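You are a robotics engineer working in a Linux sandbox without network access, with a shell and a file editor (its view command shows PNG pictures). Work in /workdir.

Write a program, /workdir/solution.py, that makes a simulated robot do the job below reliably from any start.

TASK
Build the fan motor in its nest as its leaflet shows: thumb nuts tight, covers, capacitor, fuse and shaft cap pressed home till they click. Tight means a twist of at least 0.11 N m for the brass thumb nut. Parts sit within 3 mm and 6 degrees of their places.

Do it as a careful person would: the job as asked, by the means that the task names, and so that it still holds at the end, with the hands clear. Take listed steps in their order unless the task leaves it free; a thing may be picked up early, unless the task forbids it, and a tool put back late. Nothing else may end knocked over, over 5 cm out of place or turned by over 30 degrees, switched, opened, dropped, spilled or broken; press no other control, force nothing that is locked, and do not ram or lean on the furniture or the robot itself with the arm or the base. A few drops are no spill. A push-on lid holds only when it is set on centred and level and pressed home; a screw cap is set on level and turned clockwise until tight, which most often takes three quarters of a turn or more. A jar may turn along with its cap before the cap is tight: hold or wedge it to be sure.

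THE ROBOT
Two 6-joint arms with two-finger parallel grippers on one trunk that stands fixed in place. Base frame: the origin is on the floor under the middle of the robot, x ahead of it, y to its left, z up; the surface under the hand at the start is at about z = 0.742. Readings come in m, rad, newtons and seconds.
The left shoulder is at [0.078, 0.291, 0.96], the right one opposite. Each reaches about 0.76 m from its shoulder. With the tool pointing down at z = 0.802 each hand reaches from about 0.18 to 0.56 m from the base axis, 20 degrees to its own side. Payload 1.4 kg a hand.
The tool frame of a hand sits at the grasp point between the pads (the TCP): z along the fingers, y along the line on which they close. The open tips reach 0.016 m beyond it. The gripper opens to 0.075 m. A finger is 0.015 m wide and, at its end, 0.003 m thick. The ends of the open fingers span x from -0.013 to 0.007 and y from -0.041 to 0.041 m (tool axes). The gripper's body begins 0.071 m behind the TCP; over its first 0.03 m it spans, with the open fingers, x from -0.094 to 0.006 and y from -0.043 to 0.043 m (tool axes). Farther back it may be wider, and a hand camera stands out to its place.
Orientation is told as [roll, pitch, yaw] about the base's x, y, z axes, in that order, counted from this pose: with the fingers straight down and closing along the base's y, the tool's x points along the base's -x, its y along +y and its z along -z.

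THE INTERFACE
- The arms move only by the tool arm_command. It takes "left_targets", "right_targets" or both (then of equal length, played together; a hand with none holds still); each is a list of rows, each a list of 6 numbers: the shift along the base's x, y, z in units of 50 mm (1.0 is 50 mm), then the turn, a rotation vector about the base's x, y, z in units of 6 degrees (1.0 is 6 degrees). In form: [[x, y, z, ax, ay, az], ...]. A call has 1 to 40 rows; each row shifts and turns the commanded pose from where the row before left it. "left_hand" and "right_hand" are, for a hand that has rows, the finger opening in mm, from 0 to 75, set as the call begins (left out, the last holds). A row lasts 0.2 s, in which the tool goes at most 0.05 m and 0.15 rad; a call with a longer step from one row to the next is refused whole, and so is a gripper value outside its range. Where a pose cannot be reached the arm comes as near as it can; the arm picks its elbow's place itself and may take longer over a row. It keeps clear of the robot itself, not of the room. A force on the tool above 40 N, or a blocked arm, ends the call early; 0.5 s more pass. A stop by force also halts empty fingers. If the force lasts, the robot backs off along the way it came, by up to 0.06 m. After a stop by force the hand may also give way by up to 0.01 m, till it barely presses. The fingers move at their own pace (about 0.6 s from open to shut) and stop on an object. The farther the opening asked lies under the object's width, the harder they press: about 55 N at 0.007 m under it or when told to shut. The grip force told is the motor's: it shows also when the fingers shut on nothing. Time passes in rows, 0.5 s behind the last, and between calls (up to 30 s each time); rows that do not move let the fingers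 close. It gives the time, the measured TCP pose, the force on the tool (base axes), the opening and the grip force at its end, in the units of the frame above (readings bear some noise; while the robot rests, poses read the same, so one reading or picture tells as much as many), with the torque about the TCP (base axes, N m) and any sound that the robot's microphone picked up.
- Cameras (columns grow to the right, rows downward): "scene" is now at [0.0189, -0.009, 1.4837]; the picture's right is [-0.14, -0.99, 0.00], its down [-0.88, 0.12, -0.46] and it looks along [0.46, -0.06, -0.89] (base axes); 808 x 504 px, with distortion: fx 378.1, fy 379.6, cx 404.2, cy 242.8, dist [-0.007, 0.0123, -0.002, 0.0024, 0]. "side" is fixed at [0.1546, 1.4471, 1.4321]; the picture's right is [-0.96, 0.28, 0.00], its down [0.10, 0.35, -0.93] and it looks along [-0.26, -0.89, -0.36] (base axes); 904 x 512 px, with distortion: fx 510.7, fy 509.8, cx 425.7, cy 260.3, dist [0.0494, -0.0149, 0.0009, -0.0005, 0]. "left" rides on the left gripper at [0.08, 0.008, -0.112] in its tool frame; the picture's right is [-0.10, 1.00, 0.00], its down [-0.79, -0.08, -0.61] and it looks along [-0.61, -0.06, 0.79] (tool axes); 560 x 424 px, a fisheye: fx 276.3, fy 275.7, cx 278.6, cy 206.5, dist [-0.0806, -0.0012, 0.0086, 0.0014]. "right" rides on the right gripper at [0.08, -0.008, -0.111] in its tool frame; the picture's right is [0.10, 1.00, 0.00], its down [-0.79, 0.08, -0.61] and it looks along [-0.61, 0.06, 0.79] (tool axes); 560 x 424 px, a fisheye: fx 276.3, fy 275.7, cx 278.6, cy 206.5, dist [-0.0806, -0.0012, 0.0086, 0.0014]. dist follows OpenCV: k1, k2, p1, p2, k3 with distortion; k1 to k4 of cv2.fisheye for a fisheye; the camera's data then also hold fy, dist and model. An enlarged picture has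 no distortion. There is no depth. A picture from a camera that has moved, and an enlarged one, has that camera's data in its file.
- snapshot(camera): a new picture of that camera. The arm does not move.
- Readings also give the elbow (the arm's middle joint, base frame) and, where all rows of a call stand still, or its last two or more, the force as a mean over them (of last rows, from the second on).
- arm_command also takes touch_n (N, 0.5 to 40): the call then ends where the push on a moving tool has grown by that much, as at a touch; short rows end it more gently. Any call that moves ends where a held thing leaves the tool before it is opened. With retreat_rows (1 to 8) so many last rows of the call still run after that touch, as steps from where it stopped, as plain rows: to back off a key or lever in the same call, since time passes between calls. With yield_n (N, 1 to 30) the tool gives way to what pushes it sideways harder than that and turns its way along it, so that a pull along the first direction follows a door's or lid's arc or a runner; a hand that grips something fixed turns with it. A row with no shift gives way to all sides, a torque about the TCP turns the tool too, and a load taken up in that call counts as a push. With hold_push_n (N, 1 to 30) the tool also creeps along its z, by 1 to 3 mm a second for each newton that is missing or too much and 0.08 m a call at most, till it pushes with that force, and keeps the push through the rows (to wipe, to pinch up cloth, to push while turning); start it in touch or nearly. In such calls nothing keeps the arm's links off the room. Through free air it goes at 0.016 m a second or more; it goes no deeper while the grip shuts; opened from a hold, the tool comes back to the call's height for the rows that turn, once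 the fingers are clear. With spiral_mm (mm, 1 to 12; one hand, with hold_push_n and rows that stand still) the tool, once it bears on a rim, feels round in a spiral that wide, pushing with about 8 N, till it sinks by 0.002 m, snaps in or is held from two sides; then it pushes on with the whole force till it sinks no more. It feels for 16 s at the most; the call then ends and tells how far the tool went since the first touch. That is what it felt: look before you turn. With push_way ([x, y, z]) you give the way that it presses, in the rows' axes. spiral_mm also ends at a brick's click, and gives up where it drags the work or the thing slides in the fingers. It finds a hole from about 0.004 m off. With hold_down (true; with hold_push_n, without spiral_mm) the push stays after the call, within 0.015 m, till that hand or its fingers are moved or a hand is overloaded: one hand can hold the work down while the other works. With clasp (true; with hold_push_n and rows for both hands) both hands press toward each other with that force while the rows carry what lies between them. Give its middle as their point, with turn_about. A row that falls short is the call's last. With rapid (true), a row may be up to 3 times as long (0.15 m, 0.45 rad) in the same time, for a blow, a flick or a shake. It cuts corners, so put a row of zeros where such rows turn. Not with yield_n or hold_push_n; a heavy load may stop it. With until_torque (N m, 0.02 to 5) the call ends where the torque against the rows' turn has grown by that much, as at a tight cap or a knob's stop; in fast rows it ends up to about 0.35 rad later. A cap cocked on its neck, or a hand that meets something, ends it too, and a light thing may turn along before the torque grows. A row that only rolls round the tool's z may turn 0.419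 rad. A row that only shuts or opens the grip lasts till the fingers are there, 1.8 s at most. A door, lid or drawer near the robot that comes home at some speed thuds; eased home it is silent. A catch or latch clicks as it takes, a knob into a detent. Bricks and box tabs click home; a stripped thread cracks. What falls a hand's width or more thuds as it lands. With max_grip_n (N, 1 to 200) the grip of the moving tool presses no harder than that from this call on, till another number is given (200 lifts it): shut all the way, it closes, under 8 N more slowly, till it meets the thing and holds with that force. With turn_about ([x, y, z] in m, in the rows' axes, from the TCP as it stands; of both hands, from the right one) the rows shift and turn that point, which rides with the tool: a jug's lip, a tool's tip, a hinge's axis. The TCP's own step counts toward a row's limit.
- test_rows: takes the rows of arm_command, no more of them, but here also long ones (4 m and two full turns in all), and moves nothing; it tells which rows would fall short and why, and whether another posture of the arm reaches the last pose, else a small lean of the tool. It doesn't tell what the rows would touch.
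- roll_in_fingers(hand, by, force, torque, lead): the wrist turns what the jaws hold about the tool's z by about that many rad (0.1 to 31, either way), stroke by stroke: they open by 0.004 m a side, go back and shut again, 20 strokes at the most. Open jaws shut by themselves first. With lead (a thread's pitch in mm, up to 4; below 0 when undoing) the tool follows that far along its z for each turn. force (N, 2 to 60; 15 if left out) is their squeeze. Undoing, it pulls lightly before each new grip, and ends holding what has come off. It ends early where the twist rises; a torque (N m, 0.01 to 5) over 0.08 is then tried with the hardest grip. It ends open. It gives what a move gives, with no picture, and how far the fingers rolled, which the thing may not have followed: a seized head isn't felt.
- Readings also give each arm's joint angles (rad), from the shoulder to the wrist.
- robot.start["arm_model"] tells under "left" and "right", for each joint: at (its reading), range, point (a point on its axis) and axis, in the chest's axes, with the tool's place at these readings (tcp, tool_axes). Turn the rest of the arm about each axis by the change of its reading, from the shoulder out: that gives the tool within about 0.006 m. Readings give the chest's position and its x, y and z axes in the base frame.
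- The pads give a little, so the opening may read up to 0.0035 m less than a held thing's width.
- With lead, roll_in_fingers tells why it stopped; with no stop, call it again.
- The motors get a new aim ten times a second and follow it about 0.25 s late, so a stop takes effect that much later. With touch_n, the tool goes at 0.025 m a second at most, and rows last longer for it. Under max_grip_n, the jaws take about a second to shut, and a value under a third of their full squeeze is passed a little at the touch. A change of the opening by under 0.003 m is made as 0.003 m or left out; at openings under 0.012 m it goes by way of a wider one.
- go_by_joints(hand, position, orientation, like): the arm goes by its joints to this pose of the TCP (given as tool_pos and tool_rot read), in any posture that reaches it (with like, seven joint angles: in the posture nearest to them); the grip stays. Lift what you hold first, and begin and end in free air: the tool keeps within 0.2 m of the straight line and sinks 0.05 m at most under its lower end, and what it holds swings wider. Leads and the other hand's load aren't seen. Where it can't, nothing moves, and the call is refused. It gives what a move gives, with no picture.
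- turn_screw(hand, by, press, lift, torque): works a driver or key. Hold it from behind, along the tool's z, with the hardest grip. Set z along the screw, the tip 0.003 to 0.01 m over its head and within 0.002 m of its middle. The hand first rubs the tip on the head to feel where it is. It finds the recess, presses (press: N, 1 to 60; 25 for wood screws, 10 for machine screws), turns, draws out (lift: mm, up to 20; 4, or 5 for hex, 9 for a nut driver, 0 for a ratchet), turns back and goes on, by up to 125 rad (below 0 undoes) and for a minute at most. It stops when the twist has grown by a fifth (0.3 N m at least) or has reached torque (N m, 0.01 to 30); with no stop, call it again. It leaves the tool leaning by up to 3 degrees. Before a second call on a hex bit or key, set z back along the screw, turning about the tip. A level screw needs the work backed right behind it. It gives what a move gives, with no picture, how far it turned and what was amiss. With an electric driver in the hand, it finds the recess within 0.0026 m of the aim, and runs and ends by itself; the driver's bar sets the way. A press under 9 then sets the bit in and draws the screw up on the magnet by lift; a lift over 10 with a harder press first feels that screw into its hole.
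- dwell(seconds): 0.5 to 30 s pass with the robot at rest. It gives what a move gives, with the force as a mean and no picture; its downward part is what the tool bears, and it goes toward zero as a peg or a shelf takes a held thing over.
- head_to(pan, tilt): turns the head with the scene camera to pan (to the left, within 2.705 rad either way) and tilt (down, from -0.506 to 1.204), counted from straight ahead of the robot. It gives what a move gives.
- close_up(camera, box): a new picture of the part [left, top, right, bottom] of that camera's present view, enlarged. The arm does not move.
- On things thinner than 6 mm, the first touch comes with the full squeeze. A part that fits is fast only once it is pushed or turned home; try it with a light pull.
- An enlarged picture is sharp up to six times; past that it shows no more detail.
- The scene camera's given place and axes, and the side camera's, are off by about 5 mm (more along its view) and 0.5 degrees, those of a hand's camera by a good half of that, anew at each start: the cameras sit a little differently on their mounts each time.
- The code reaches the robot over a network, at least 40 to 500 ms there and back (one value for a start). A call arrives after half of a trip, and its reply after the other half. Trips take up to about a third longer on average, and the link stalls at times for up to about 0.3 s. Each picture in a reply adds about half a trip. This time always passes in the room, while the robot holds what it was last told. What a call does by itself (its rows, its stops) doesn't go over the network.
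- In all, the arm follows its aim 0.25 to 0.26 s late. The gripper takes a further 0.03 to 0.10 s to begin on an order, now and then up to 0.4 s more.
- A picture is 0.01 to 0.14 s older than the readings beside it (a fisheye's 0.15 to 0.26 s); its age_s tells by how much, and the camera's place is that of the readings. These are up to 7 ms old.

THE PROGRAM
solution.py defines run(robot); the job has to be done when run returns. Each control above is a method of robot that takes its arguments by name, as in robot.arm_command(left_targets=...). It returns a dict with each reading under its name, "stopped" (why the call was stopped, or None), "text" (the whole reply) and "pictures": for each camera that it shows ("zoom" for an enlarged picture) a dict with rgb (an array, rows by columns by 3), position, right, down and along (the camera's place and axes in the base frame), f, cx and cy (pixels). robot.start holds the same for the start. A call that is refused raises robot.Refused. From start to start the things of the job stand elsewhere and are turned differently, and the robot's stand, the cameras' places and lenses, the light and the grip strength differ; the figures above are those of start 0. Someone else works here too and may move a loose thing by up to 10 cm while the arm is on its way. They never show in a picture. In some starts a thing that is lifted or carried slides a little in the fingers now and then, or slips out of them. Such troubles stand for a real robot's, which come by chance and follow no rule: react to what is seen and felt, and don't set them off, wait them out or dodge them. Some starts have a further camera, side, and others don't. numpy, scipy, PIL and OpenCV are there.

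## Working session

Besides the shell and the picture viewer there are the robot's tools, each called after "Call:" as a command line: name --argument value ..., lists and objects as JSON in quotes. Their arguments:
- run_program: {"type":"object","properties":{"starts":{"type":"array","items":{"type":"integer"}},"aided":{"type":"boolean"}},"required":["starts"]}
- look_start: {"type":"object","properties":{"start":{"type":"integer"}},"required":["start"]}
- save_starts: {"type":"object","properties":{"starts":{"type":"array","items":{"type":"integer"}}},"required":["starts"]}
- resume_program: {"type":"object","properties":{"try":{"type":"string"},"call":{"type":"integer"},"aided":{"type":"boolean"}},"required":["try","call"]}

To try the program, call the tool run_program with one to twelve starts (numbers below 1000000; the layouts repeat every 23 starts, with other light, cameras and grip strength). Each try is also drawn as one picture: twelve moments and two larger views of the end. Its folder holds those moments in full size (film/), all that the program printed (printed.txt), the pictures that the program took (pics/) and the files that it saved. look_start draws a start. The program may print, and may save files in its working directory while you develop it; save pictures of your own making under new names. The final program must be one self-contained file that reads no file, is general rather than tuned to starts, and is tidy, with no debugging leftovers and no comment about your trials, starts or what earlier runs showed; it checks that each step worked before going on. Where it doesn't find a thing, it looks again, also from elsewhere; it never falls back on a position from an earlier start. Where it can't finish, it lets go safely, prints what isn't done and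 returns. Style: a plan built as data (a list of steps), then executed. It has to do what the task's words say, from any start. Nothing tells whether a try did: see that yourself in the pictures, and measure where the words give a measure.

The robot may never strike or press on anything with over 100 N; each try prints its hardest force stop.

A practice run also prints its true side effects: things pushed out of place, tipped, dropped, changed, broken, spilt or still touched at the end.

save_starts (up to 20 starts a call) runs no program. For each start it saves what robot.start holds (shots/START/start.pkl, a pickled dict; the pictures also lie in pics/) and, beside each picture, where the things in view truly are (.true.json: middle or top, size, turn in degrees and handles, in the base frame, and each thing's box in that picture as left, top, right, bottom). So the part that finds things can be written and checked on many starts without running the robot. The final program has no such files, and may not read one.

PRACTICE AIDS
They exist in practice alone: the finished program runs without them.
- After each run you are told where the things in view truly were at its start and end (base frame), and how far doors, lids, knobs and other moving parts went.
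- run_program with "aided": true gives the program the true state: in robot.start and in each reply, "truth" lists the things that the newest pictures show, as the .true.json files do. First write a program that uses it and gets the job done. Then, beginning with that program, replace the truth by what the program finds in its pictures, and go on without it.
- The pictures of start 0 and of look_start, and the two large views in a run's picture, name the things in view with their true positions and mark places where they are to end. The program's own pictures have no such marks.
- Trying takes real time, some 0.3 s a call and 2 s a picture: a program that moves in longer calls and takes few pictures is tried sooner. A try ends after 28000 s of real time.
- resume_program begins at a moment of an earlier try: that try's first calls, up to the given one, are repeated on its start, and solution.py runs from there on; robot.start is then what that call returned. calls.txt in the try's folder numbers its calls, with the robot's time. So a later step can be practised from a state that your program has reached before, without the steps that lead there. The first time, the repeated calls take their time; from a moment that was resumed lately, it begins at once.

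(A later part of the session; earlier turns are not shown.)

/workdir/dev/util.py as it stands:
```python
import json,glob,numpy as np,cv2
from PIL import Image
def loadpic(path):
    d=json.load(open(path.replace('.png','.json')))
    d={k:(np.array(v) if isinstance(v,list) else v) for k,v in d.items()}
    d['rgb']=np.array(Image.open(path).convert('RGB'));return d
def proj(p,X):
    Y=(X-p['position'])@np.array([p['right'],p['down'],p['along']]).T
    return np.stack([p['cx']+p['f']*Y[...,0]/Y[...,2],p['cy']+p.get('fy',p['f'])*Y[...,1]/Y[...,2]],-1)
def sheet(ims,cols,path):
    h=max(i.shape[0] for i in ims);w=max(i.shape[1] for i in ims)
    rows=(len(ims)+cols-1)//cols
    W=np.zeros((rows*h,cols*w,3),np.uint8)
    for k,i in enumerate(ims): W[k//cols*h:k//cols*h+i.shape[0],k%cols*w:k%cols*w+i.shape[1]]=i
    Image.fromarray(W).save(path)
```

View /workdir/pics/a.png

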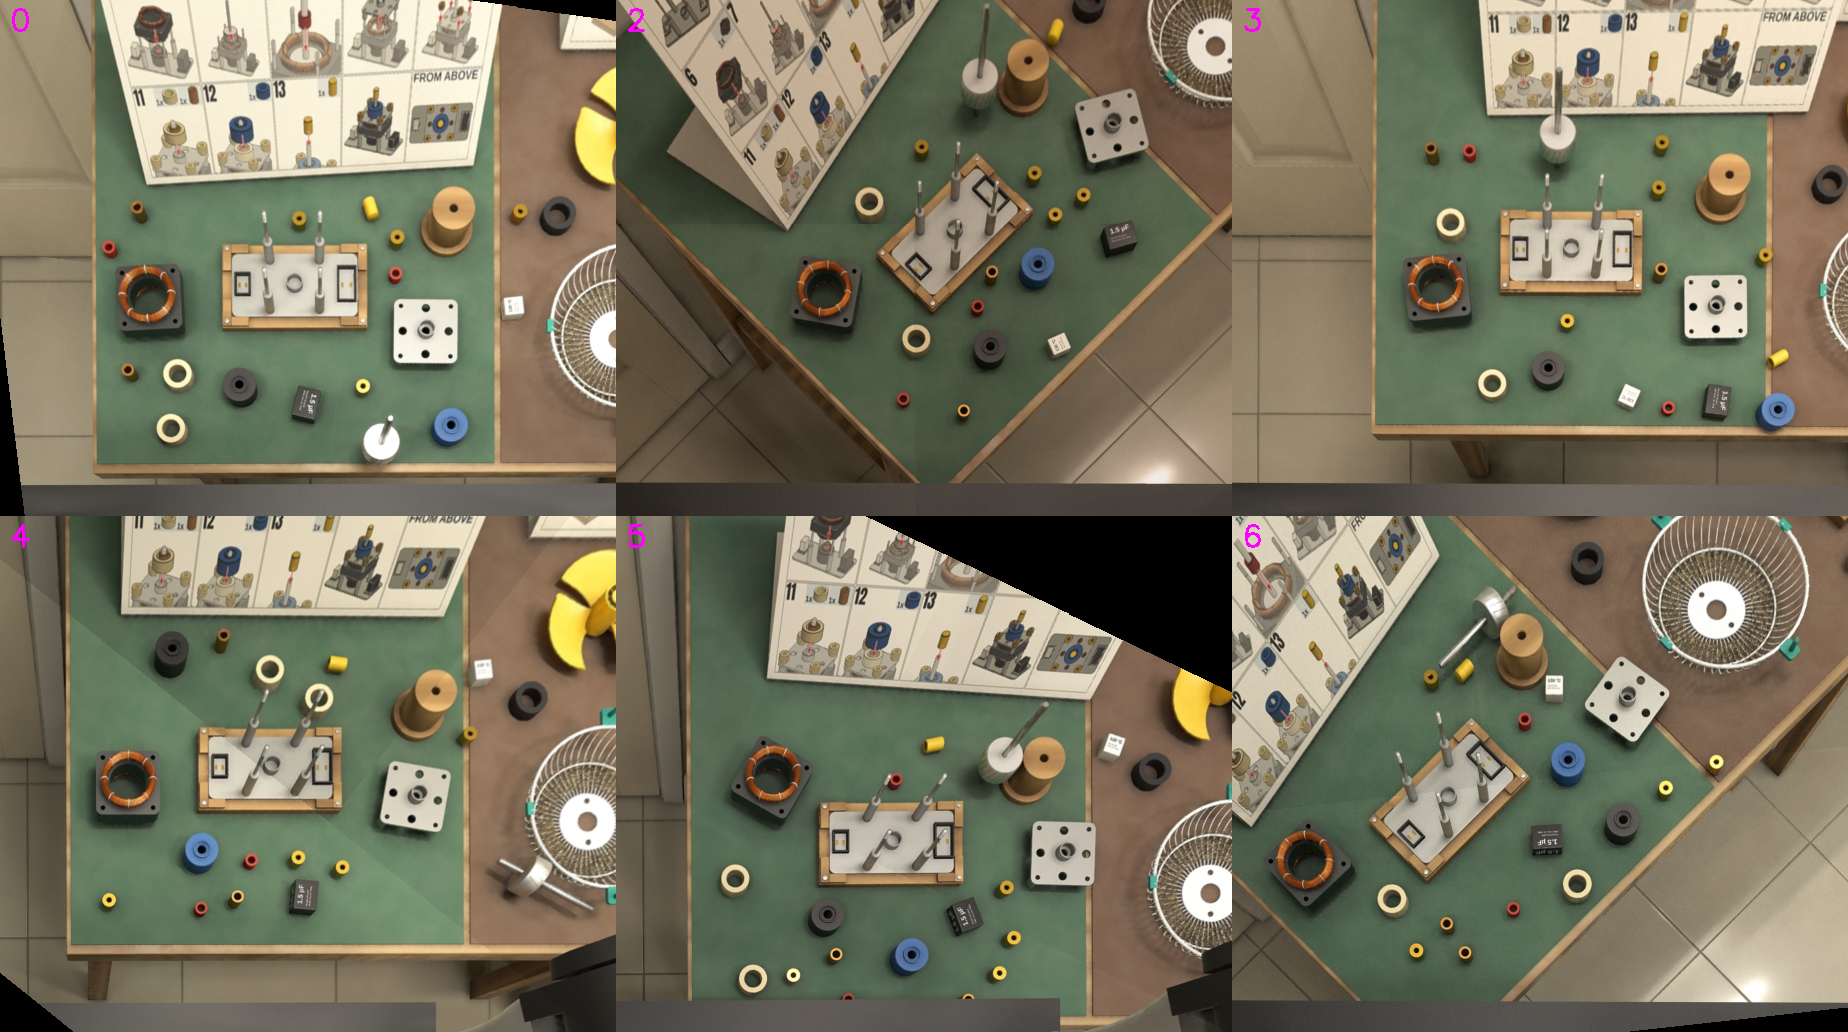

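View /workdir/pics/b.png

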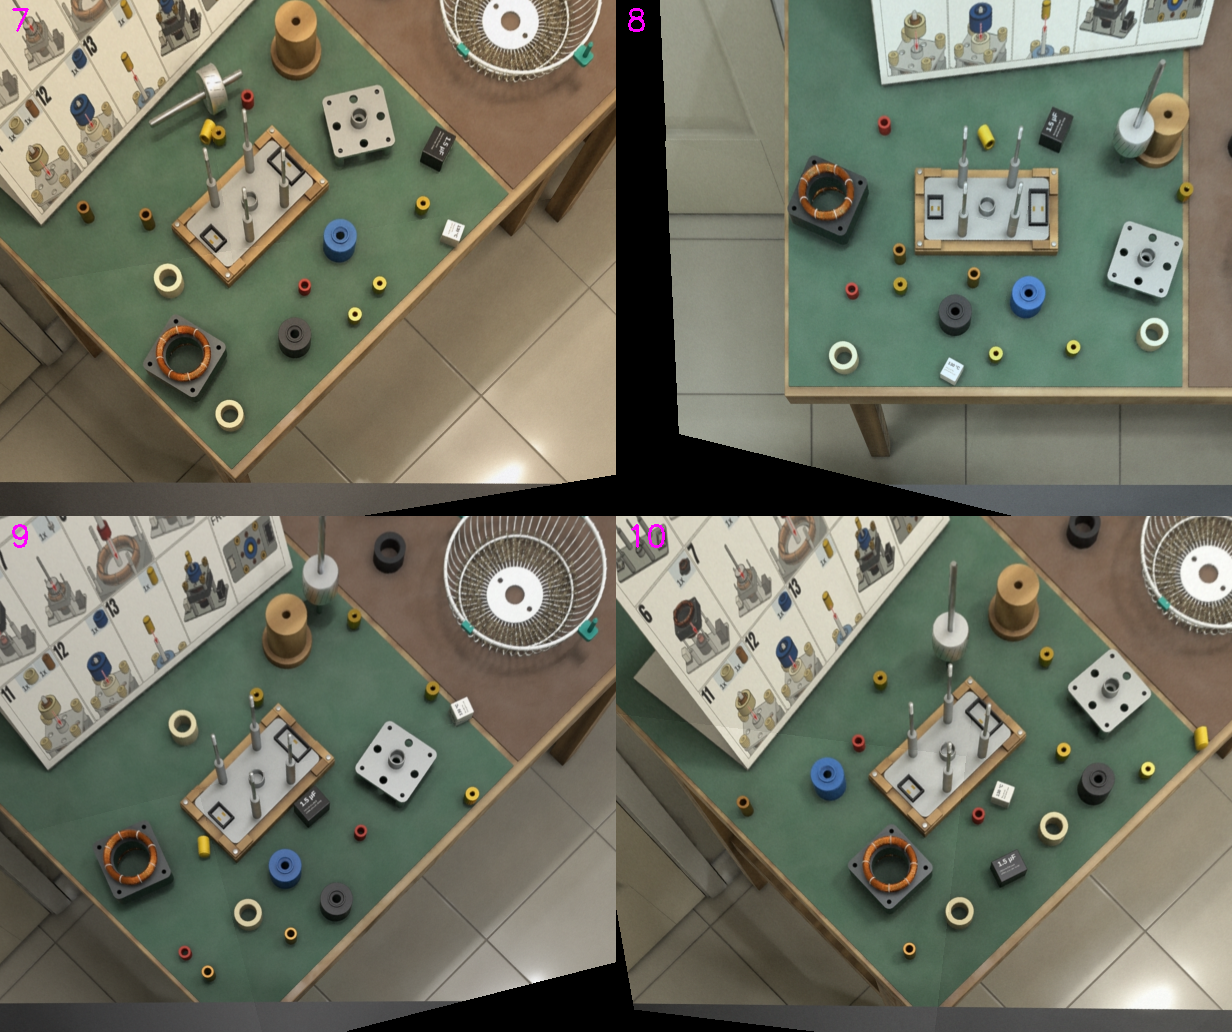

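```bash
cd /workdir; for d in runs/004_start*; do echo $d $(stat -c %y $d/solution.py | cut -c12-21) $(stat -c %y $d/pics/003_scene.png | cut -c12-21) $(stat -c %y $d/film.png| cut -c12-21); done; cat > dev/reach.py <<'E'
import json,numpy as np
for s in range(20):
    t=json.load(open(f'shots/{s}/pics/000_scene.true.json'))['things']
    o=[]
    for x in t:
        c=np.array(x['centre'][:2]);dl=np.hypot(*(c-[.06,.3]));dr=np.hypot(*(c-[.06,-.3]))
        o.append((min(dl,dr),x['name'].split()[-1]+('(ly)' if x['name']=='rotor' and x['tilt'] else '')))
    o.sort(reverse=True)
    print(s,' '.join(f'{n}:{d:.3f}' for d,n in o[:5]),'| min',f'{o[-1][1]}:{o[-1][0]:.3f}')
E
python3 dev/reach.py
```

```text
runs/004_start0 06:53:29.3 00:00:00.0 00:00:00.0
runs/004_start10 06:53:42.1 00:00:00.0 00:00:00.0
runs/004_start2 06:53:30.5 00:00:00.0 00:00:00.0
runs/004_start3 06:53:14.5 00:00:00.0 00:00:00.0
runs/004_start4 06:53:13.0 00:00:00.0 00:00:00.0
runs/004_start5 06:53:27.8 00:00:00.0 00:00:00.0
runs/004_start6 06:53:44.1 00:00:00.0 00:00:00.0
runs/004_start7 06:53:13.6 00:00:00.0 00:00:00.0
runs/004_start8 06:53:30.9 00:00:00.0 00:00:00.0
runs/004_start9 06:53:14.1 00:00:00.0 00:00:00.0
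0 nut:0.547 bush:0.483 nut:0.478 nut:0.473 spacer:0.438 | min cover:0.232
1 nut:0.601 bush:0.598 cover:0.531 rotor:0.509 stator:0.448 | min nut:0.228
2 rotor:0.659 nut:0.631 shield:0.587 nut:0.553 ring:0.537 | min bush:0.337
3 rotor:0.618 spacer:0.595 nut:0.589 bush:0.577 nut:0.533 | min cover:0.221
4 bush:0.600 cover:0.595 ring:0.555 nut:0.532 ring:0.520 | min capacitor:0.265
5 stator:0.439 rotor:0.427 spacer:0.412 shield:0.369 ring:0.357 | min spacer:0.147
6 rotor(ly):0.630 spacer:0.561 nut:0.559 shield:0.537 cover:0.498 | min nut:0.241
7 spacer:0.666 shield:0.634 rotor(ly):0.634 nut:0.607 capacitor:0.577 | min ring:0.293
8 spacer:0.643 capacitor:0.597 rotor:0.552 stator:0.517 nut:0.507 | min nut:0.320
9 rotor:0.711 nut:0.677 nut:0.575 nut:0.553 ring:0.506 | min bush:0.231
10 rotor:0.635 nut:0.600 nut:0.600 shield:0.536 spacer:0.516 | min bush:0.347
11 cover:0.633 bush:0.581 nut:0.492 rotor(ly):0.474 nut:0.448 | min ring:0.289
12 nut:0.741 rotor:0.714 nut:0.643 bush:0.589 shield:0.579 | min bush:0.348
13 nut:0.696 shield:0.596 nut:0.582 cover:0.547 rotor:0.526 | min bush:0.257
14 rotor(ly):0.746 cover:0.650 nut:0.579 nut:0.563 nut:0.549 | min spacer:0.342
15 bush:0.582 ring:0.581 capacitor:0.533 nut:0.496 stator:0.436 | min rotor:0.243
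16 cover:0.649 nut:0.566 nut:0.554 shield:0.500 nut:0.464 | min spacer:0.298
17 nut:0.708 spacer:0.596 shield:0.567 nut:0.542 ring:0.520 | min bush:0.327
18 nut:0.586 cover:0.580 ring:0.530 bush:0.454 ring:0.446 | min bush:0.242
19 rotor:0.771 shield:0.650 spacer:0.634 nut:0.624 nut:0.586 | min ring:0.241
```

```bash
cd /workdir; cat > dev/x0.py <<'E'
"""throw-away experiment helpers"""
import numpy as np, pickle, time
from scipy.spatial.transform import Rotation as Rot
np.set_printoptions(precision=4,suppress=True,linewidth=170)
SG={'left':1,'right':-1}
T0=np.array([[0,0,1.],[0,1,0],[-1,0,0]]);DOWN=np.diag([-1.,1,-1])
def Rx(a):c,s=np.cos(a),np.sin(a);return np.array([[1,0,0],[0,c,-s],[0,s,c]])
def Ry(a):c,s=np.cos(a),np.sin(a);return np.array([[c,0,s],[0,1,0],[-s,0,c]])
def Rz(a):c,s=np.cos(a),np.sin(a);return np.array([[c,-s,0],[s,c,0],[0,0,1]])
OFF=np.array([0.1662,0,-0.044])
def fk(h,q):
    R=Rz(q[0]);p=np.array([.06,.3*SG[h],.96])+R@[.02,0,0]
    R=R@Ry(q[1]);p=p+R@[0,0,.264]
    R=R@Ry(q[2]);p=p+R@[.245,0,.06]
    R=R@Ry(q[3]);p=p+R@[.074,0,0]
    R=R@Rz(q[4])@Rx(q[5])
    return p+R@OFF,R@T0
def ik(h,p,R):
    R6=R@T0.T;j=p-R6@OFF-[.06,.3*SG[h],.96]
    f=np.arctan2(j[1],j[0]);M=Rz(-f)@R6
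    w=np.arcsin(np.clip(M[1,0],-1,1));pt=np.arctan2(-M[2,0],M[0,0]);r=np.arctan2(-M[1,2],M[1,1])
    x=np.hypot(j[0],j[1])-.02-.074*np.cos(pt);z=j[2]+.074*np.sin(pt)
    L2=np.hypot(.245,.06);c=(x*x+z*z-.264**2-L2**2)/(2*.264*L2)
    if abs(c)>1:return None
    b=np.arccos(c);q2=np.arctan2(x,z)-np.arctan2(L2*np.sin(b),.264+L2*np.cos(b))
    e=b-np.arctan2(.245,.06)
    return np.array([f,q2,e,pt-q2-e,w,r])
def qread(r,h):
    a=r[h+'_joint angles'];s=SG[h]
    return np.array([-s*a[0],a[1],a[3]-np.pi/2,a[4],s*(a[5]-np.pi/2),-s*a[6]])
def pread(r,h):
    return np.array(r[h+'_tool_pos']),Rot.from_euler('xyz',r[h+'_tool_rot']).as_matrix()@DOWN
def ori(yaw,pitch): return Rz(yaw)@Ry(-pitch)@DOWN
class Rig:
    def __init__(s,robot):
        s.robot=robot;s.r=robot.start;s.cmd={h:pread(s.r,h) for h in SG};s.log=[];s.pics=[]
    def rows(s,h,poses):
        p,R=s.cmd[h];out=[]
        for p2,R2 in poses:
            out.append([float(v) for v in np.r_[(p2-p)/.05,Rot.from_matrix(R2@R.T).as_rotvec()/np.radians(6)]]);p,R=p2,R2
        s.cmd[h]=(p,R);return out
    def send(s,h,poses,grip=None,tag=None,**kw):
        for k in range(0,len(poses),40):
            a={h+'_targets':s.rows(h,poses[k:k+40])}
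            if grip is not None:a[h+'_hand']=grip
            s.r=s.robot.arm_command(**a,**kw)
            s.log.append(dict(h=h,cmd=s.cmd[h],tag=tag,r={k:v for k,v in s.r.items() if k!='pictures'}))
            if s.r['stopped']:break
        return s.r
    def line(s,h,p,R=None,step=.025,hold=0,**kw):
        p0,R0=s.cmd[h];p=np.array(p,float);R=R0 if R is None else R
        w=Rot.from_matrix(R@R0.T).as_rotvec()
        n=max(1,int(np.ceil(max(np.linalg.norm(p-p0)/step,np.linalg.norm(w)/.12))))
        ps=[(p0+(p-p0)*i/n,Rot.from_rotvec(w*i/n).as_matrix()@R0) for i in range(1,n+1)]
        return s.send(h,ps+ps[-1:]*hold,**kw)
    def joint(s,h,q,hold=0,**kw):
        q0=ik(h,*s.cmd[h]);n=max(1,int(np.ceil(np.abs(q-q0).max()/.07)))
        while True:
            ps=[fk(h,q0+(q-q0)*i/n) for i in range(n+1)]
            if all(np.linalg.norm(a[0]-b[0])<.04 and Rot.from_matrix(a[1]@b[1].T).magnitude()<.14 for a,b in zip(ps,ps[1:])):break
            n+=1
        return s.send(h,ps[1:]+ps[-1:]*hold,**kw)
    def park(s,h): return s.joint(h,np.array([1.35*SG[h],-0.03,0.21,1.39,0,0]))
    def keep(s,r,name,tag):
        p=dict(r['pictures'][name]);p['tag']=tag;p['r']={k:v for k,v in s.r.items() if k!='pictures'};p['truth']=r.get('truth');s.pics.append(p);return p
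    def snap(s,c,tag=None): return s.keep(s.robot.snapshot(camera=c),c,tag)
    def zoom(s,c,u,v,z,tag=None):
        W,H=(808,504) if c=='scene' else (560,424)
        w,hh=W/z/2,H/z/2;u=np.clip(u,w,W-w);v=np.clip(v,hh,H-hh)
        return s.keep(s.robot.close_up(camera=c,box=[float(x) for x in(u-w,v-hh,u+w,v+hh)]),'zoom',tag)
    def save(s): pickle.dump(dict(log=s.log,pics=s.pics),open('data.pkl','wb'))
def things(r):
    t=r['truth'];return t['things'] if isinstance(t,dict) else t
E
cat > solution.py <<'E'
import sys;sys.path.insert(0,'/workdir/dev')
from x0 import *
def run(robot):
    g=Rig(robot);g.park('left')
    h='right'
    def view(p,yaw,pitch,tag,zs=(3,),up=True):
        p=np.array(p,float);R=ori(np.radians(yaw),np.radians(pitch))
        if up:
            g.line(h,[*g.cmd[h][0][:2],0.93]); g.joint(h,ik(h,np.array([p[0],p[1],0.93]),R))
        g.line(h,p,R,hold=2)
        g.snap(h,tag)
        for z in zs:g.zoom(h,279,200,z,tag)
    view([.43,0.0,.87],30,20,'nest',zs=(1.5,))
    view([.43,0.0,.86],0,10,'nest',zs=(1.5,),up=False)
    # friction test
    q0=ik(h,np.array([.42,-0.05,.88]),ori(.5,.4));g.joint(h,q0,hold=2,tag='f0')
    for j in range(6):
        for d in (0.01,0.02,0.03,0.04,0.03,0.02,0.01,0,-0.01,-0.02,0):
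            q=q0.copy();q[j]+=d;g.joint(h,q,tag=('f',j,d))
    for i in range(3):
        g.r=robot.dwell(seconds=2);g.log.append(dict(h=h,cmd=g.cmd[h],tag='dwell',r=g.r))
    view([.43,0.0,.88],60,25,'nest',zs=(1.5,))
    view([.289,0.002,.78],65,10,'capacitor')
    view([.289,0.002,.78],155,10,'capacitor')
    view([.289,0.002,.78],-25,10,'capacitor')
    view([.42,-.262,.78],0,15,'fuse')
    view([.42,-.262,.78],90,15,'fuse')
    view([.54,-.08,.775],20,35,'cap')
    g.line(h,[.5,-.08,.9])
    g.save()
E
```

```text
(no output)
```

Call:
run_program --starts '[0]' --aided true

```text
start 0: the program ran to its end; ended at 136 s after 116 calls; force stops 0; side effects: none; picture: runs/005_start0/film.png
truly, at the start (base frame, m): stator middle [0.415, 0.197, 0.763], turned 93.0 degrees; rotor middle [0.228, -0.089, 0.809], turned 179.0 degrees; front motor shield middle [0.378, -0.149, 0.756], turned -91.0 degrees; bronze bush middle [0.33, 0.227, 0.752], turned -24.0 degrees; felt ring middle [0.327, 0.165, 0.75], turned 34.0 degrees; red spacer middle [0.456, -0.113, 0.748], turned -16.0 degrees; bronze bush middle [0.535, 0.214, 0.752], turned -158.0 degrees; felt ring middle [0.258, 0.174, 0.75], turned -10.0 degrees; red spacer middle [0.49, 0.253, 0.748], turned -175.0 degrees; brass thumb nut middle [0.524, 0.01, 0.749], turned 156.0 degrees; brass thumb nut middle [0.532, -0.271, 0.749], turned -44.0 degrees; brass thumb nut middle [0.5, -0.114, 0.749], turned 82.0 degrees; brass thumb nut middle [0.311, -0.07, 0.749], turned 128.0 degrees; black bearing cover middle [0.31, 0.086, 0.754], turned -167.0 degrees; blue bearing cover middle [0.259, -0.18, 0.754], turned 12.0 degrees; black capacitor middle [0.289, 0.002, 0.751], turned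 65.0 degrees
truly, at the end (base frame, m): stator middle [0.415, 0.197, 0.763], turned 93.0 degrees; rotor middle [0.228, -0.089, 0.809], turned 179.0 degrees; front motor shield middle [0.378, -0.149, 0.756], turned -91.0 degrees; bronze bush middle [0.33, 0.227, 0.752], turned -24.0 degrees; felt ring middle [0.327, 0.165, 0.75], turned 34.0 degrees; red spacer middle [0.456, -0.113, 0.748], turned -16.0 degrees; bronze bush middle [0.535, 0.214, 0.752], turned -158.0 degrees; felt ring middle [0.258, 0.174, 0.75], turned -10.0 degrees; red spacer middle [0.49, 0.253, 0.748], turned -175.0 degrees; brass thumb nut middle [0.524, 0.01, 0.749], turned 156.0 degrees; brass thumb nut middle [0.532, -0.271, 0.749], turned -44.0 degrees; brass thumb nut middle [0.5, -0.114, 0.749], turned 82.0 degrees; brass thumb nut middle [0.311, -0.07, 0.749], turned 128.0 degrees; black bearing cover middle [0.31, 0.086, 0.754], turned -167.0 degrees; blue bearing cover middle [0.259, -0.18, 0.754], turned 12.0 degrees; black capacitor middle [0.289, 0.002, 0.751], turned 65.0 degrees
```

```bash
cd /workdir; cat > dev/a1.py <<'E'
import sys;sys.path.insert(0,'/workdir/dev')
from x0 import *
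from util import *
D=pickle.load(open('runs/005_start0/data.pkl','rb'))
cur=None
for l in D['log']:
    h=l['h'];qc=ik(h,*l['cmd']);q=qread(l['r'],h)
    t=l['tag']
    if t=='f0' or t=='dwell': print(t,(q-qc)*1000,(pread(l['r'],h)[0]-l['cmd'][0])*1000,(fk(h,q)[0]-pread(l['r'],h)[0])*1000,l['r']['right_ft_force']);q0=qc
    if isinstance(t,tuple):
        if cur!=t[1]:print('\nj',t[1],end=': ');cur=t[1]
        print(f"{t[2]*1000:.0f}>{(q-q0)[t[1]]*1000:.1f}",end='  ')
print()
P=D['pics']
sheet([p['rgb'] for p in P if p['tag']=='nest'],2,'pics/a.png')
sheet([p['rgb'] for p in P if p['tag']!='nest' and 'dist' not in p],3,'pics/b.png')
print([(p['rgb'].shape,p['f'],p['cx'],p['cy']) for p in P[:8]], P[1]['along'],P[0]['along'])
E
python3 dev/a1.py
```

```text
f0 [ 2.7754 16.7084 -7.8205 12.2206 -6.1919  8.6458] [-1.8 -0.2 -4.8] [ 0.008  -0.3765 -0.4957] [0.7, 0.4, -0.6]

j 0: 10>6.8  20>13.8  30>25.8  40>37.8  30>32.8  20>25.8  10>16.8  0>6.8  -10>-4.2  -20>-13.2  0>-4.2  
j 1: 10>12.7  20>12.7  30>12.7  40>26.7  30>26.7  20>25.7  10>23.7  0>16.7  -10>4.7  -20>-4.3  0>-2.3  
j 2: 10>2.2  20>16.2  30>23.2  40>39.2  30>37.2  20>30.2  10>22.2  0>13.2  -10>-9.8  -20>-11.8  0>-11.8  
j 3: 10>8.2  20>8.2  30>19.2  40>29.2  30>26.2  20>26.2  10>15.2  0>8.2  -10>1.2  -20>-1.8  0>-1.8  
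j 4: 10>0.8  20>10.8  30>17.8  40>26.8  30>24.8  20>22.8  10>17.8  0>10.8  -10>-1.2  -20>-12.2  0>-3.2  
j 5: 10>3.6  20>12.6  30>22.6  40>29.6  30>29.6  20>24.6  10>14.6  0>3.6  -10>-8.4  -20>-8.4  0>-6.4  dwell [-0.2246 -2.2916  1.1795  1.2206  0.8081 -8.3542] [-0.2 -0.6  0.9] [-0.0332  0.0331 -0.3545] [0.0, -0.1, -0.3]
dwell [-0.2246 -2.2916  1.1795  1.2206  0.8081 -8.3542] [-0.2 -0.6  0.9] [-0.0332  0.0331 -0.3545] [0.7, 0.7, 0.2]
dwell [-0.2246 -2.2916  1.1795  1.2206  0.8081 -8.3542] [-0.2 -0.5  0.9] [-0.0332 -0.0669 -0.3545] [-0.5, 0.0, 1.0]

[((424, 560, 3), 276.3, 278.6, 206.5), ((560, 560, 3), 271.8, 278.8, 293.2), ((424, 560, 3), 276.3, 278.6, 206.5), ((560, 560, 3), 271.8, 278.8, 293.2), ((424, 560, 3), 276.3, 278.6, 206.5), ((560, 560, 3), 271.8, 278.8, 293.2), ((424, 560, 3), 276.3, 278.6, 206.5), ((560, 560, 3), 761.1, 278.5, 300.6)] [ 0.7075  0.4747 -0.5237] [ 0.7075  0.4747 -0.5236]
```

View /workdir/pics/a.png

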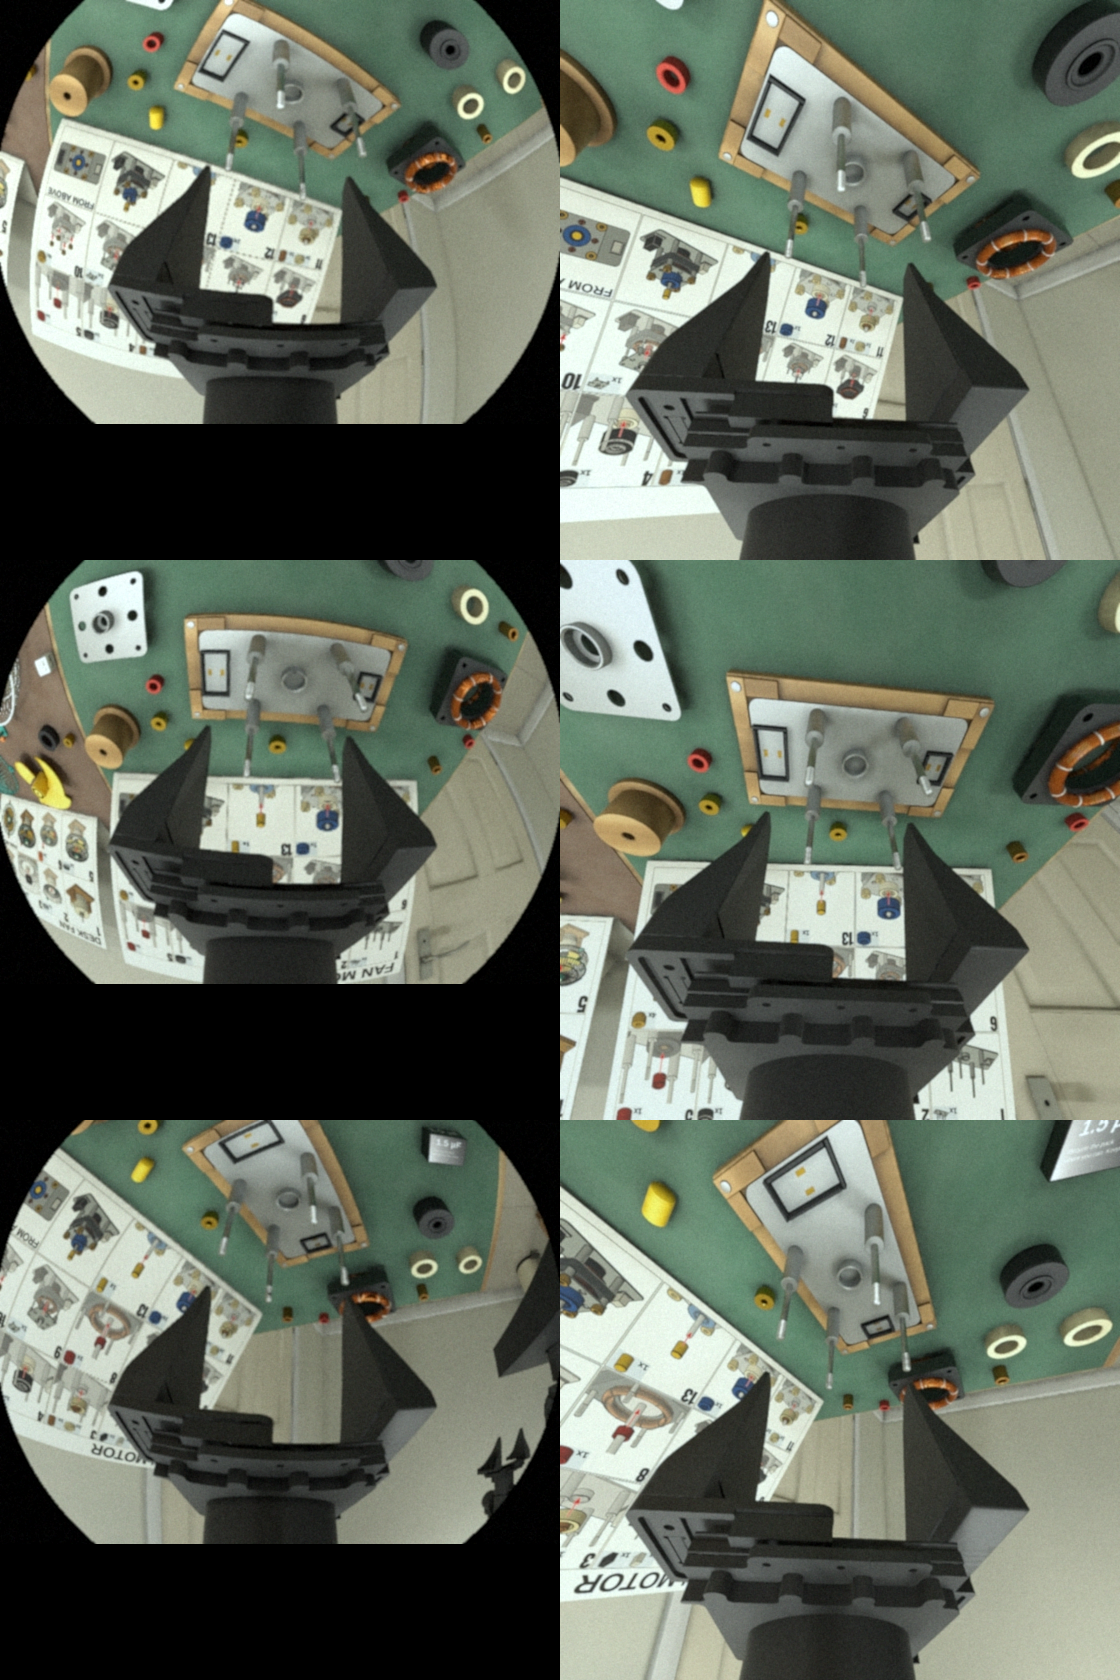

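View /workdir/pics/b.png

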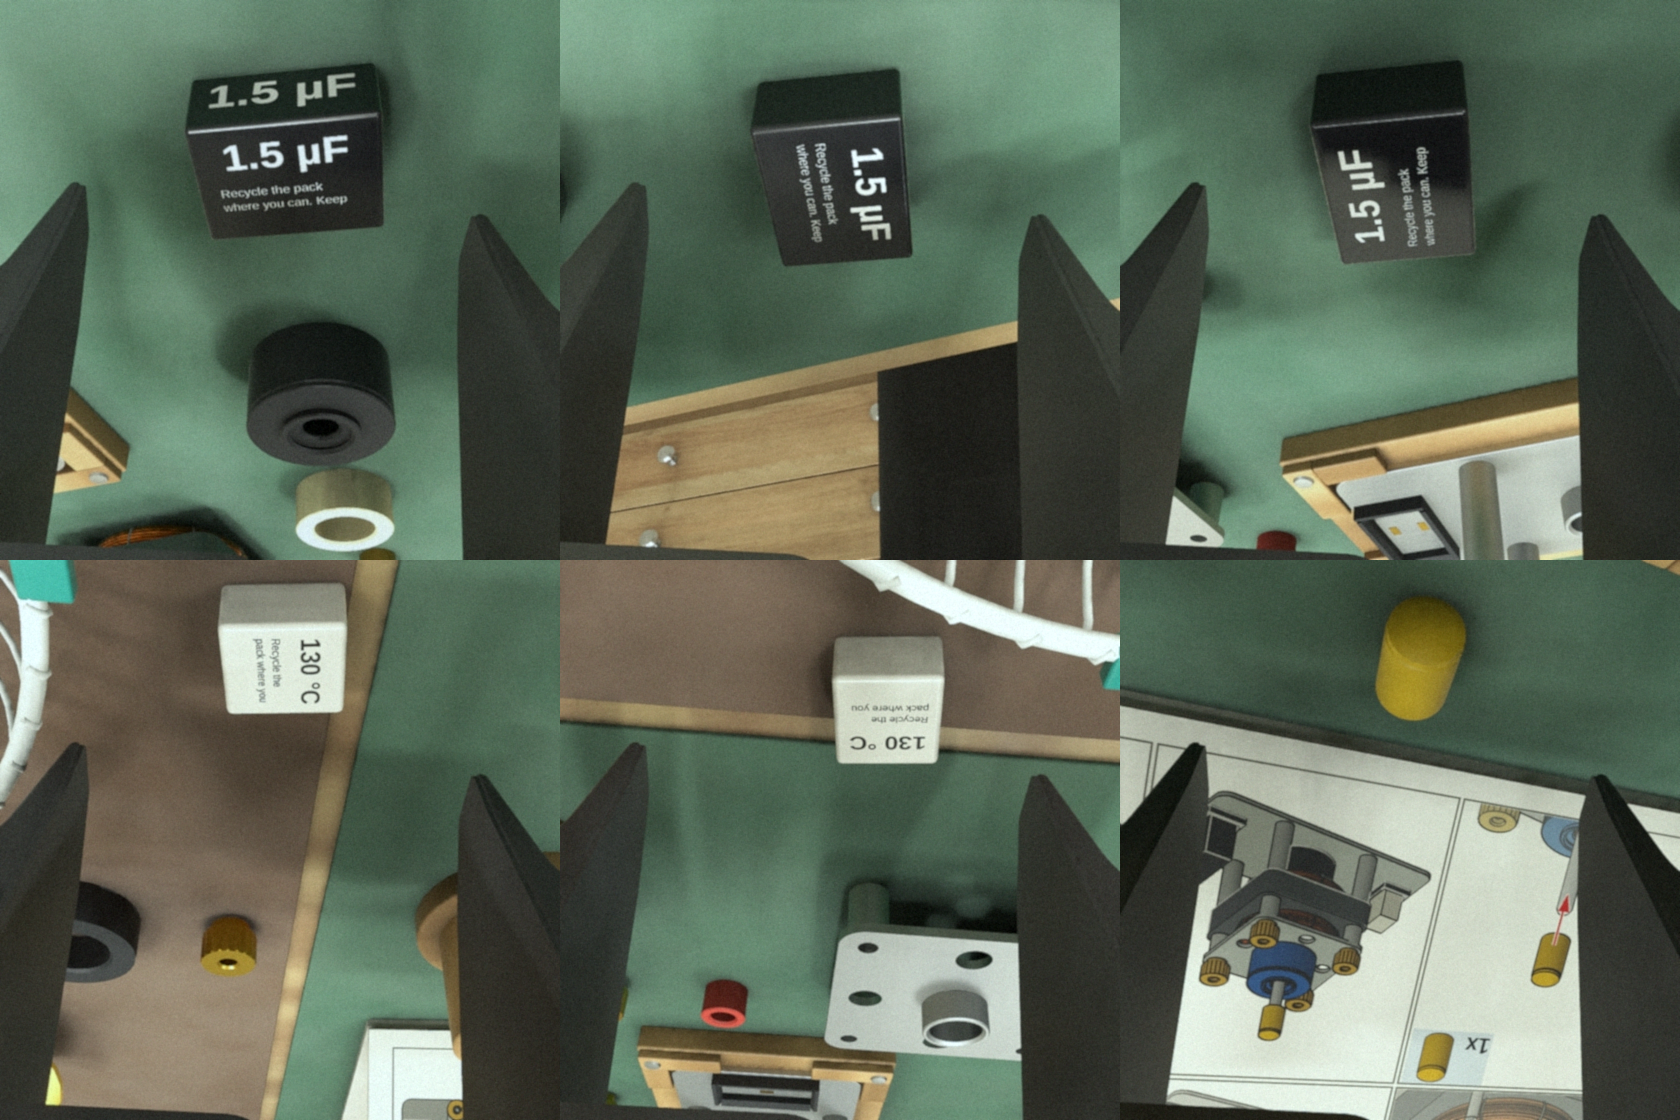

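```bash
cd /workdir
cat > solution.py <<'E'
import sys;sys.path.insert(0,'/workdir/dev')
from x0 import *
def run(robot):
    g=Rig(robot);g.park('left')
    h='right'
    rng=np.random.default_rng(0)
    if abs(robot.start['head pan, tilt'][0]+0.136)<0.01:
        def view(p,yaw,pitch,tag,z=3,back=0.012):
            R=ori(np.radians(yaw),np.radians(pitch));p=np.array(p,float)
            t=p+[0,0,0]
            g.line(h,[*g.cmd[h][0][:2],0.92]); g.joint(h,ik(h,np.array([p[0],p[1],0.92]),R))
            g.line(h,p,R,hold=1)
            g.zoom(h,279,170,z,tag);g.zoom(h,279,150,1.5,tag+'w')
        view([.44,0.0,.865],0,-5,'nest',2)
        view([.44,0.03,.865],90,-5,'nest',2)
        view([.44,-0.08,.80],90,10,'nest',2)
        view([.40,0.0,.80],5,25,'nest',2)
        view([.378,-.149,.80],0,0,'shield',2.2)
        view([.33,-.149,.775],0,30,'shield',2.2)
        view([.456,-.113,.775],0,0,'spacer',4)
        view([.5,-.114,.775],20,15,'nut',4)
        view([.31,.086,.795],60,0,'black',3)
        view([.259,-.18,.795],0,0,'blue',3)
        view([.535,-.075,.775],-60,5,'cap',4) if ik(h,np.array([.535,-.075,.92]),ori(-1.05,.09)) is not None else None
        view([.228+.03,-.089-.06,.81],115,25,'rotor',2)
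        view([.515,-.205,.82],0,15,'stand',2)
        g.line(h,[*g.cmd[h][0][:2],0.93]);g.park(h)
        h='left'
        view([.415,.197,.81],0,0,'stator',2)
        view([.36,.197,.785],0,30,'stator',2)
        view([.33,.227,.785],0,0,'bush',4)
        view([.327,.165,.785],0,0,'felt',3)
        g.line(h,[*g.cmd[h][0][:2],0.93])
        g.joint(h,ik(h,np.array([.33,.12,1.0]),ori(-1.57,.7)))
        for yaw,gr in ((0,75),(0,0),(1.57,40)):
            g.joint('right',ik('right',np.array([.36,-.13,.95]),ori(yaw,0)),grip=gr,hold=3)
            g.zoom(h,279,170,2,'grip');g.zoom(h,279,150,1.2,'gripw')
    else:
        q0=ik(h,np.array([.42,-0.1,.92]),ori(.5,.4));g.joint(h,q0,hold=2)
        d=np.array([6,14,10,10,10,10])*1e-3
        pats={'none':[0,0],'a2':[2,-2,1.5,-1.5,1,-1,.5,-.5,0],'a3':[3,-3,2.5,-2.5,2,-2,1.5,-1.5,1,-1,0],'b':[1.5,1.5,-1.3,-1.3,1.1,1.1,-.9,-.9,.7,.7,-.5,-.5,0],'c':[1.5,-1.5]*5+[0],'d':[1,-1]*5+[0],'e':[2,-2]*4+[0]}
        for rep in range(8):
            for k,pat in pats.items():
                q=q0+rng.uniform(-.03,.03,6)
                g.send(h,[fk(h,q)]*2+[fk(h,q+d*a) for a in pat],tag=('d',k))
        # slow approach
        for rep in range(8):
            q=q0+rng.uniform(-.03,.03,6)
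            g.send(h,[fk(h,q+.04*(1-u)) for u in (0,0,0,.2,.4,.6,.8,1,1)],tag=('d','slow'))
        for pitch in (0.0,0.5):
            p=np.array([.36,-.3,.92]);R=ori(0,pitch)
            g.joint(h,ik(h,p,R),grip=0)
            g.line(h,[.36,-.3,.775],R,tag='above')
            for z in (.76,.75,.745,.74,.73,.72,.71,.70,.72,.74,.78):
                g.line(h,[.36,-.3,z],R,step=.005,hold=3,tag=('p',pitch,z))
                if g.r['stopped']:break
            g.line(h,p,R)
    g.save()
E
```

```text
(no output)
```

Call:
run_program --starts '[0,7]' --aided true

```text
start 0: the program crashed; ended at 7 s after 2 calls; force stops 0; side effects: none; picture: runs/006_start0/film.png
truly, at the start (base frame, m): stator middle [0.415, 0.197, 0.763], turned 93.0 degrees; rotor middle [0.228, -0.089, 0.809], turned 179.0 degrees; front motor shield middle [0.378, -0.149, 0.756], turned -91.0 degrees; bronze bush middle [0.33, 0.227, 0.752], turned -24.0 degrees; felt ring middle [0.327, 0.165, 0.75], turned 34.0 degrees; red spacer middle [0.456, -0.113, 0.748], turned -16.0 degrees; bronze bush middle [0.535, 0.214, 0.752], turned -158.0 degrees; felt ring middle [0.258, 0.174, 0.75], turned -10.0 degrees; red spacer middle [0.49, 0.253, 0.748], turned -175.0 degrees; brass thumb nut middle [0.524, 0.01, 0.749], turned 156.0 degrees; brass thumb nut middle [0.532, -0.271, 0.749], turned -44.0 degrees; brass thumb nut middle [0.5, -0.114, 0.749], turned 82.0 degrees; brass thumb nut middle [0.311, -0.07, 0.749], turned 128.0 degrees; black bearing cover middle [0.31, 0.086, 0.754], turned -167.0 degrees; blue bearing cover middle [0.259, -0.18, 0.754], turned 12.0 degrees; black capacitor middle [0.289, 0.002, 0.751], turned 65.0 degrees
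truly, at the end (base frame, m): stator middle [0.415, 0.197, 0.763], turned 93.0 degrees; rotor middle [0.228, -0.089, 0.809], turned 179.0 degrees; front motor shield middle [0.378, -0.149, 0.756], turned -91.0 degrees; bronze bush middle [0.33, 0.227, 0.752], turned -24.0 degrees; felt ring middle [0.327, 0.165, 0.75], turned 34.0 degrees; red spacer middle [0.456, -0.113, 0.748], turned -16.0 degrees; bronze bush middle [0.535, 0.214, 0.752], turned -158.0 degrees; felt ring middle [0.258, 0.174, 0.75], turned -10.0 degrees; red spacer middle [0.49, 0.253, 0.748], turned -175.0 degrees; brass thumb nut middle [0.524, 0.01, 0.749], turned 156.0 degrees; brass thumb nut middle [0.532, -0.271, 0.749], turned -44.0 degrees; brass thumb nut middle [0.5, -0.114, 0.749], turned 82.0 degrees; brass thumb nut middle [0.311, -0.07, 0.749], turned 128.0 degrees; black bearing cover middle [0.31, 0.086, 0.754], turned -167.0 degrees; blue bearing cover middle [0.259, -0.18, 0.754], turned 12.0 degrees; black capacitor middle [0.289, 0.002, 0.751], turned 65.0 degrees
Traceback (most recent call last):
  File "solution.py", line 14, in run
    view([.44,0.0,.865],0,-5,'nest',2)
    ~~~~^^^^^^^^^^^^^^^^^^^^^^^^^^^^^^
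  File "solution.py", line 11, in view
    g.line(h,[*g.cmd[h][0][:2],0.92]); g.joint(h,ik(h,np.array([p[0],p[1],0.92]),R))
                                       ~~~~~~~^^^^^^^^^^^^^^^^^^^^^^^^^^^^^^^^^^^^^^
  File "/workdir/dev/x0.py", line 57, in joint
    q0=ik(h,*s.cmd[h]);n=max(1,int(np.ceil(np.abs(q-q0).max()/.07)))
                                                  ~^~~
TypeError: unsupported operand type(s) for -: 'NoneType' and 'float'

start 7: the program crashed; ended at 13 s after 5 calls; force stops 0; side effects: none; picture: runs/006_start7/film.png
truly, at the start (base frame, m): stator middle [0.343, 0.156, 0.763], turned 149.0 degrees; rotor middle [0.674, 0.143, 0.764], turned 30.0 degrees; front motor shield middle [0.649, -0.065, 0.756], turned -77.0 degrees; bronze bush middle [0.537, 0.288, 0.752], turned -88.0 degrees; felt ring middle [0.275, 0.101, 0.75], turned -54.0 degrees; red spacer middle [0.443, 0.004, 0.748], turned -47.0 degrees; bronze bush middle [0.528, 0.208, 0.752], turned -28.0 degrees; felt ring middle [0.449, 0.18, 0.75], turned -55.0 degrees; red spacer middle [0.688, 0.079, 0.748], turned -126.0 degrees; brass thumb nut middle [0.638, 0.115, 0.749], turned 13.0 degrees; brass thumb nut middle [0.405, -0.061, 0.749], turned 16.0 degrees; brass thumb nut middle [0.445, -0.093, 0.749], turned -52.0 degrees; brass thumb nut middle [0.548, -0.149, 0.749], turned -31.0 degrees; black bearing cover middle [0.375, 0.017, 0.754], turned 105.0 degrees; blue bearing cover middle [0.501, -0.041, 0.754], turned -30.0 degrees; black capacitor middle [0.622, -0.169, 0.751], turned -122.0 degrees
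truly, at the end (base frame, m): stator middle [0.343, 0.156, 0.763], turned 149.0 degrees; rotor middle [0.674, 0.143, 0.764], turned 30.0 degrees; front motor shield middle [0.649, -0.065, 0.756], turned -77.0 degrees; bronze bush middle [0.537, 0.288, 0.752], turned -88.0 degrees; felt ring middle [0.275, 0.101, 0.75], turned -54.0 degrees; red spacer middle [0.443, 0.004, 0.748], turned -47.0 degrees; bronze bush middle [0.528, 0.208, 0.752], turned -28.0 degrees; felt ring middle [0.449, 0.18, 0.75], turned -55.0 degrees; red spacer middle [0.688, 0.079, 0.748], turned -126.0 degrees; brass thumb nut middle [0.638, 0.115, 0.749], turned 13.0 degrees; brass thumb nut middle [0.405, -0.061, 0.749], turned 16.0 degrees; brass thumb nut middle [0.445, -0.093, 0.749], turned -52.0 degrees; brass thumb nut middle [0.548, -0.149, 0.749], turned -31.0 degrees; black bearing cover middle [0.375, 0.017, 0.754], turned 105.0 degrees; blue bearing cover middle [0.501, -0.041, 0.754], turned -30.0 degrees; black capacitor middle [0.622, -0.169, 0.751], turned -122.0 degrees
Traceback (most recent call last):
  File "solution.py", line 45, in run
    g.send(h,[fk(h,q)]*2+[fk(h,q+d*a) for a in pat],tag=('d',k))
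    ~~~~~~^^^^^^^^^^^^^^^^^^^^^^^^^^^^^^^^^^^^^^^^^^^^^^^^^^^^^^
  File "/workdir/dev/x0.py", line 46, in send
    s.r=s.robot.arm_command(**a,**kw)
        ~~~~~~~~~~~~~~~~~~~^^^^^^^^^^
Refused: row 4 steps farther than a row can; nothing moved
```

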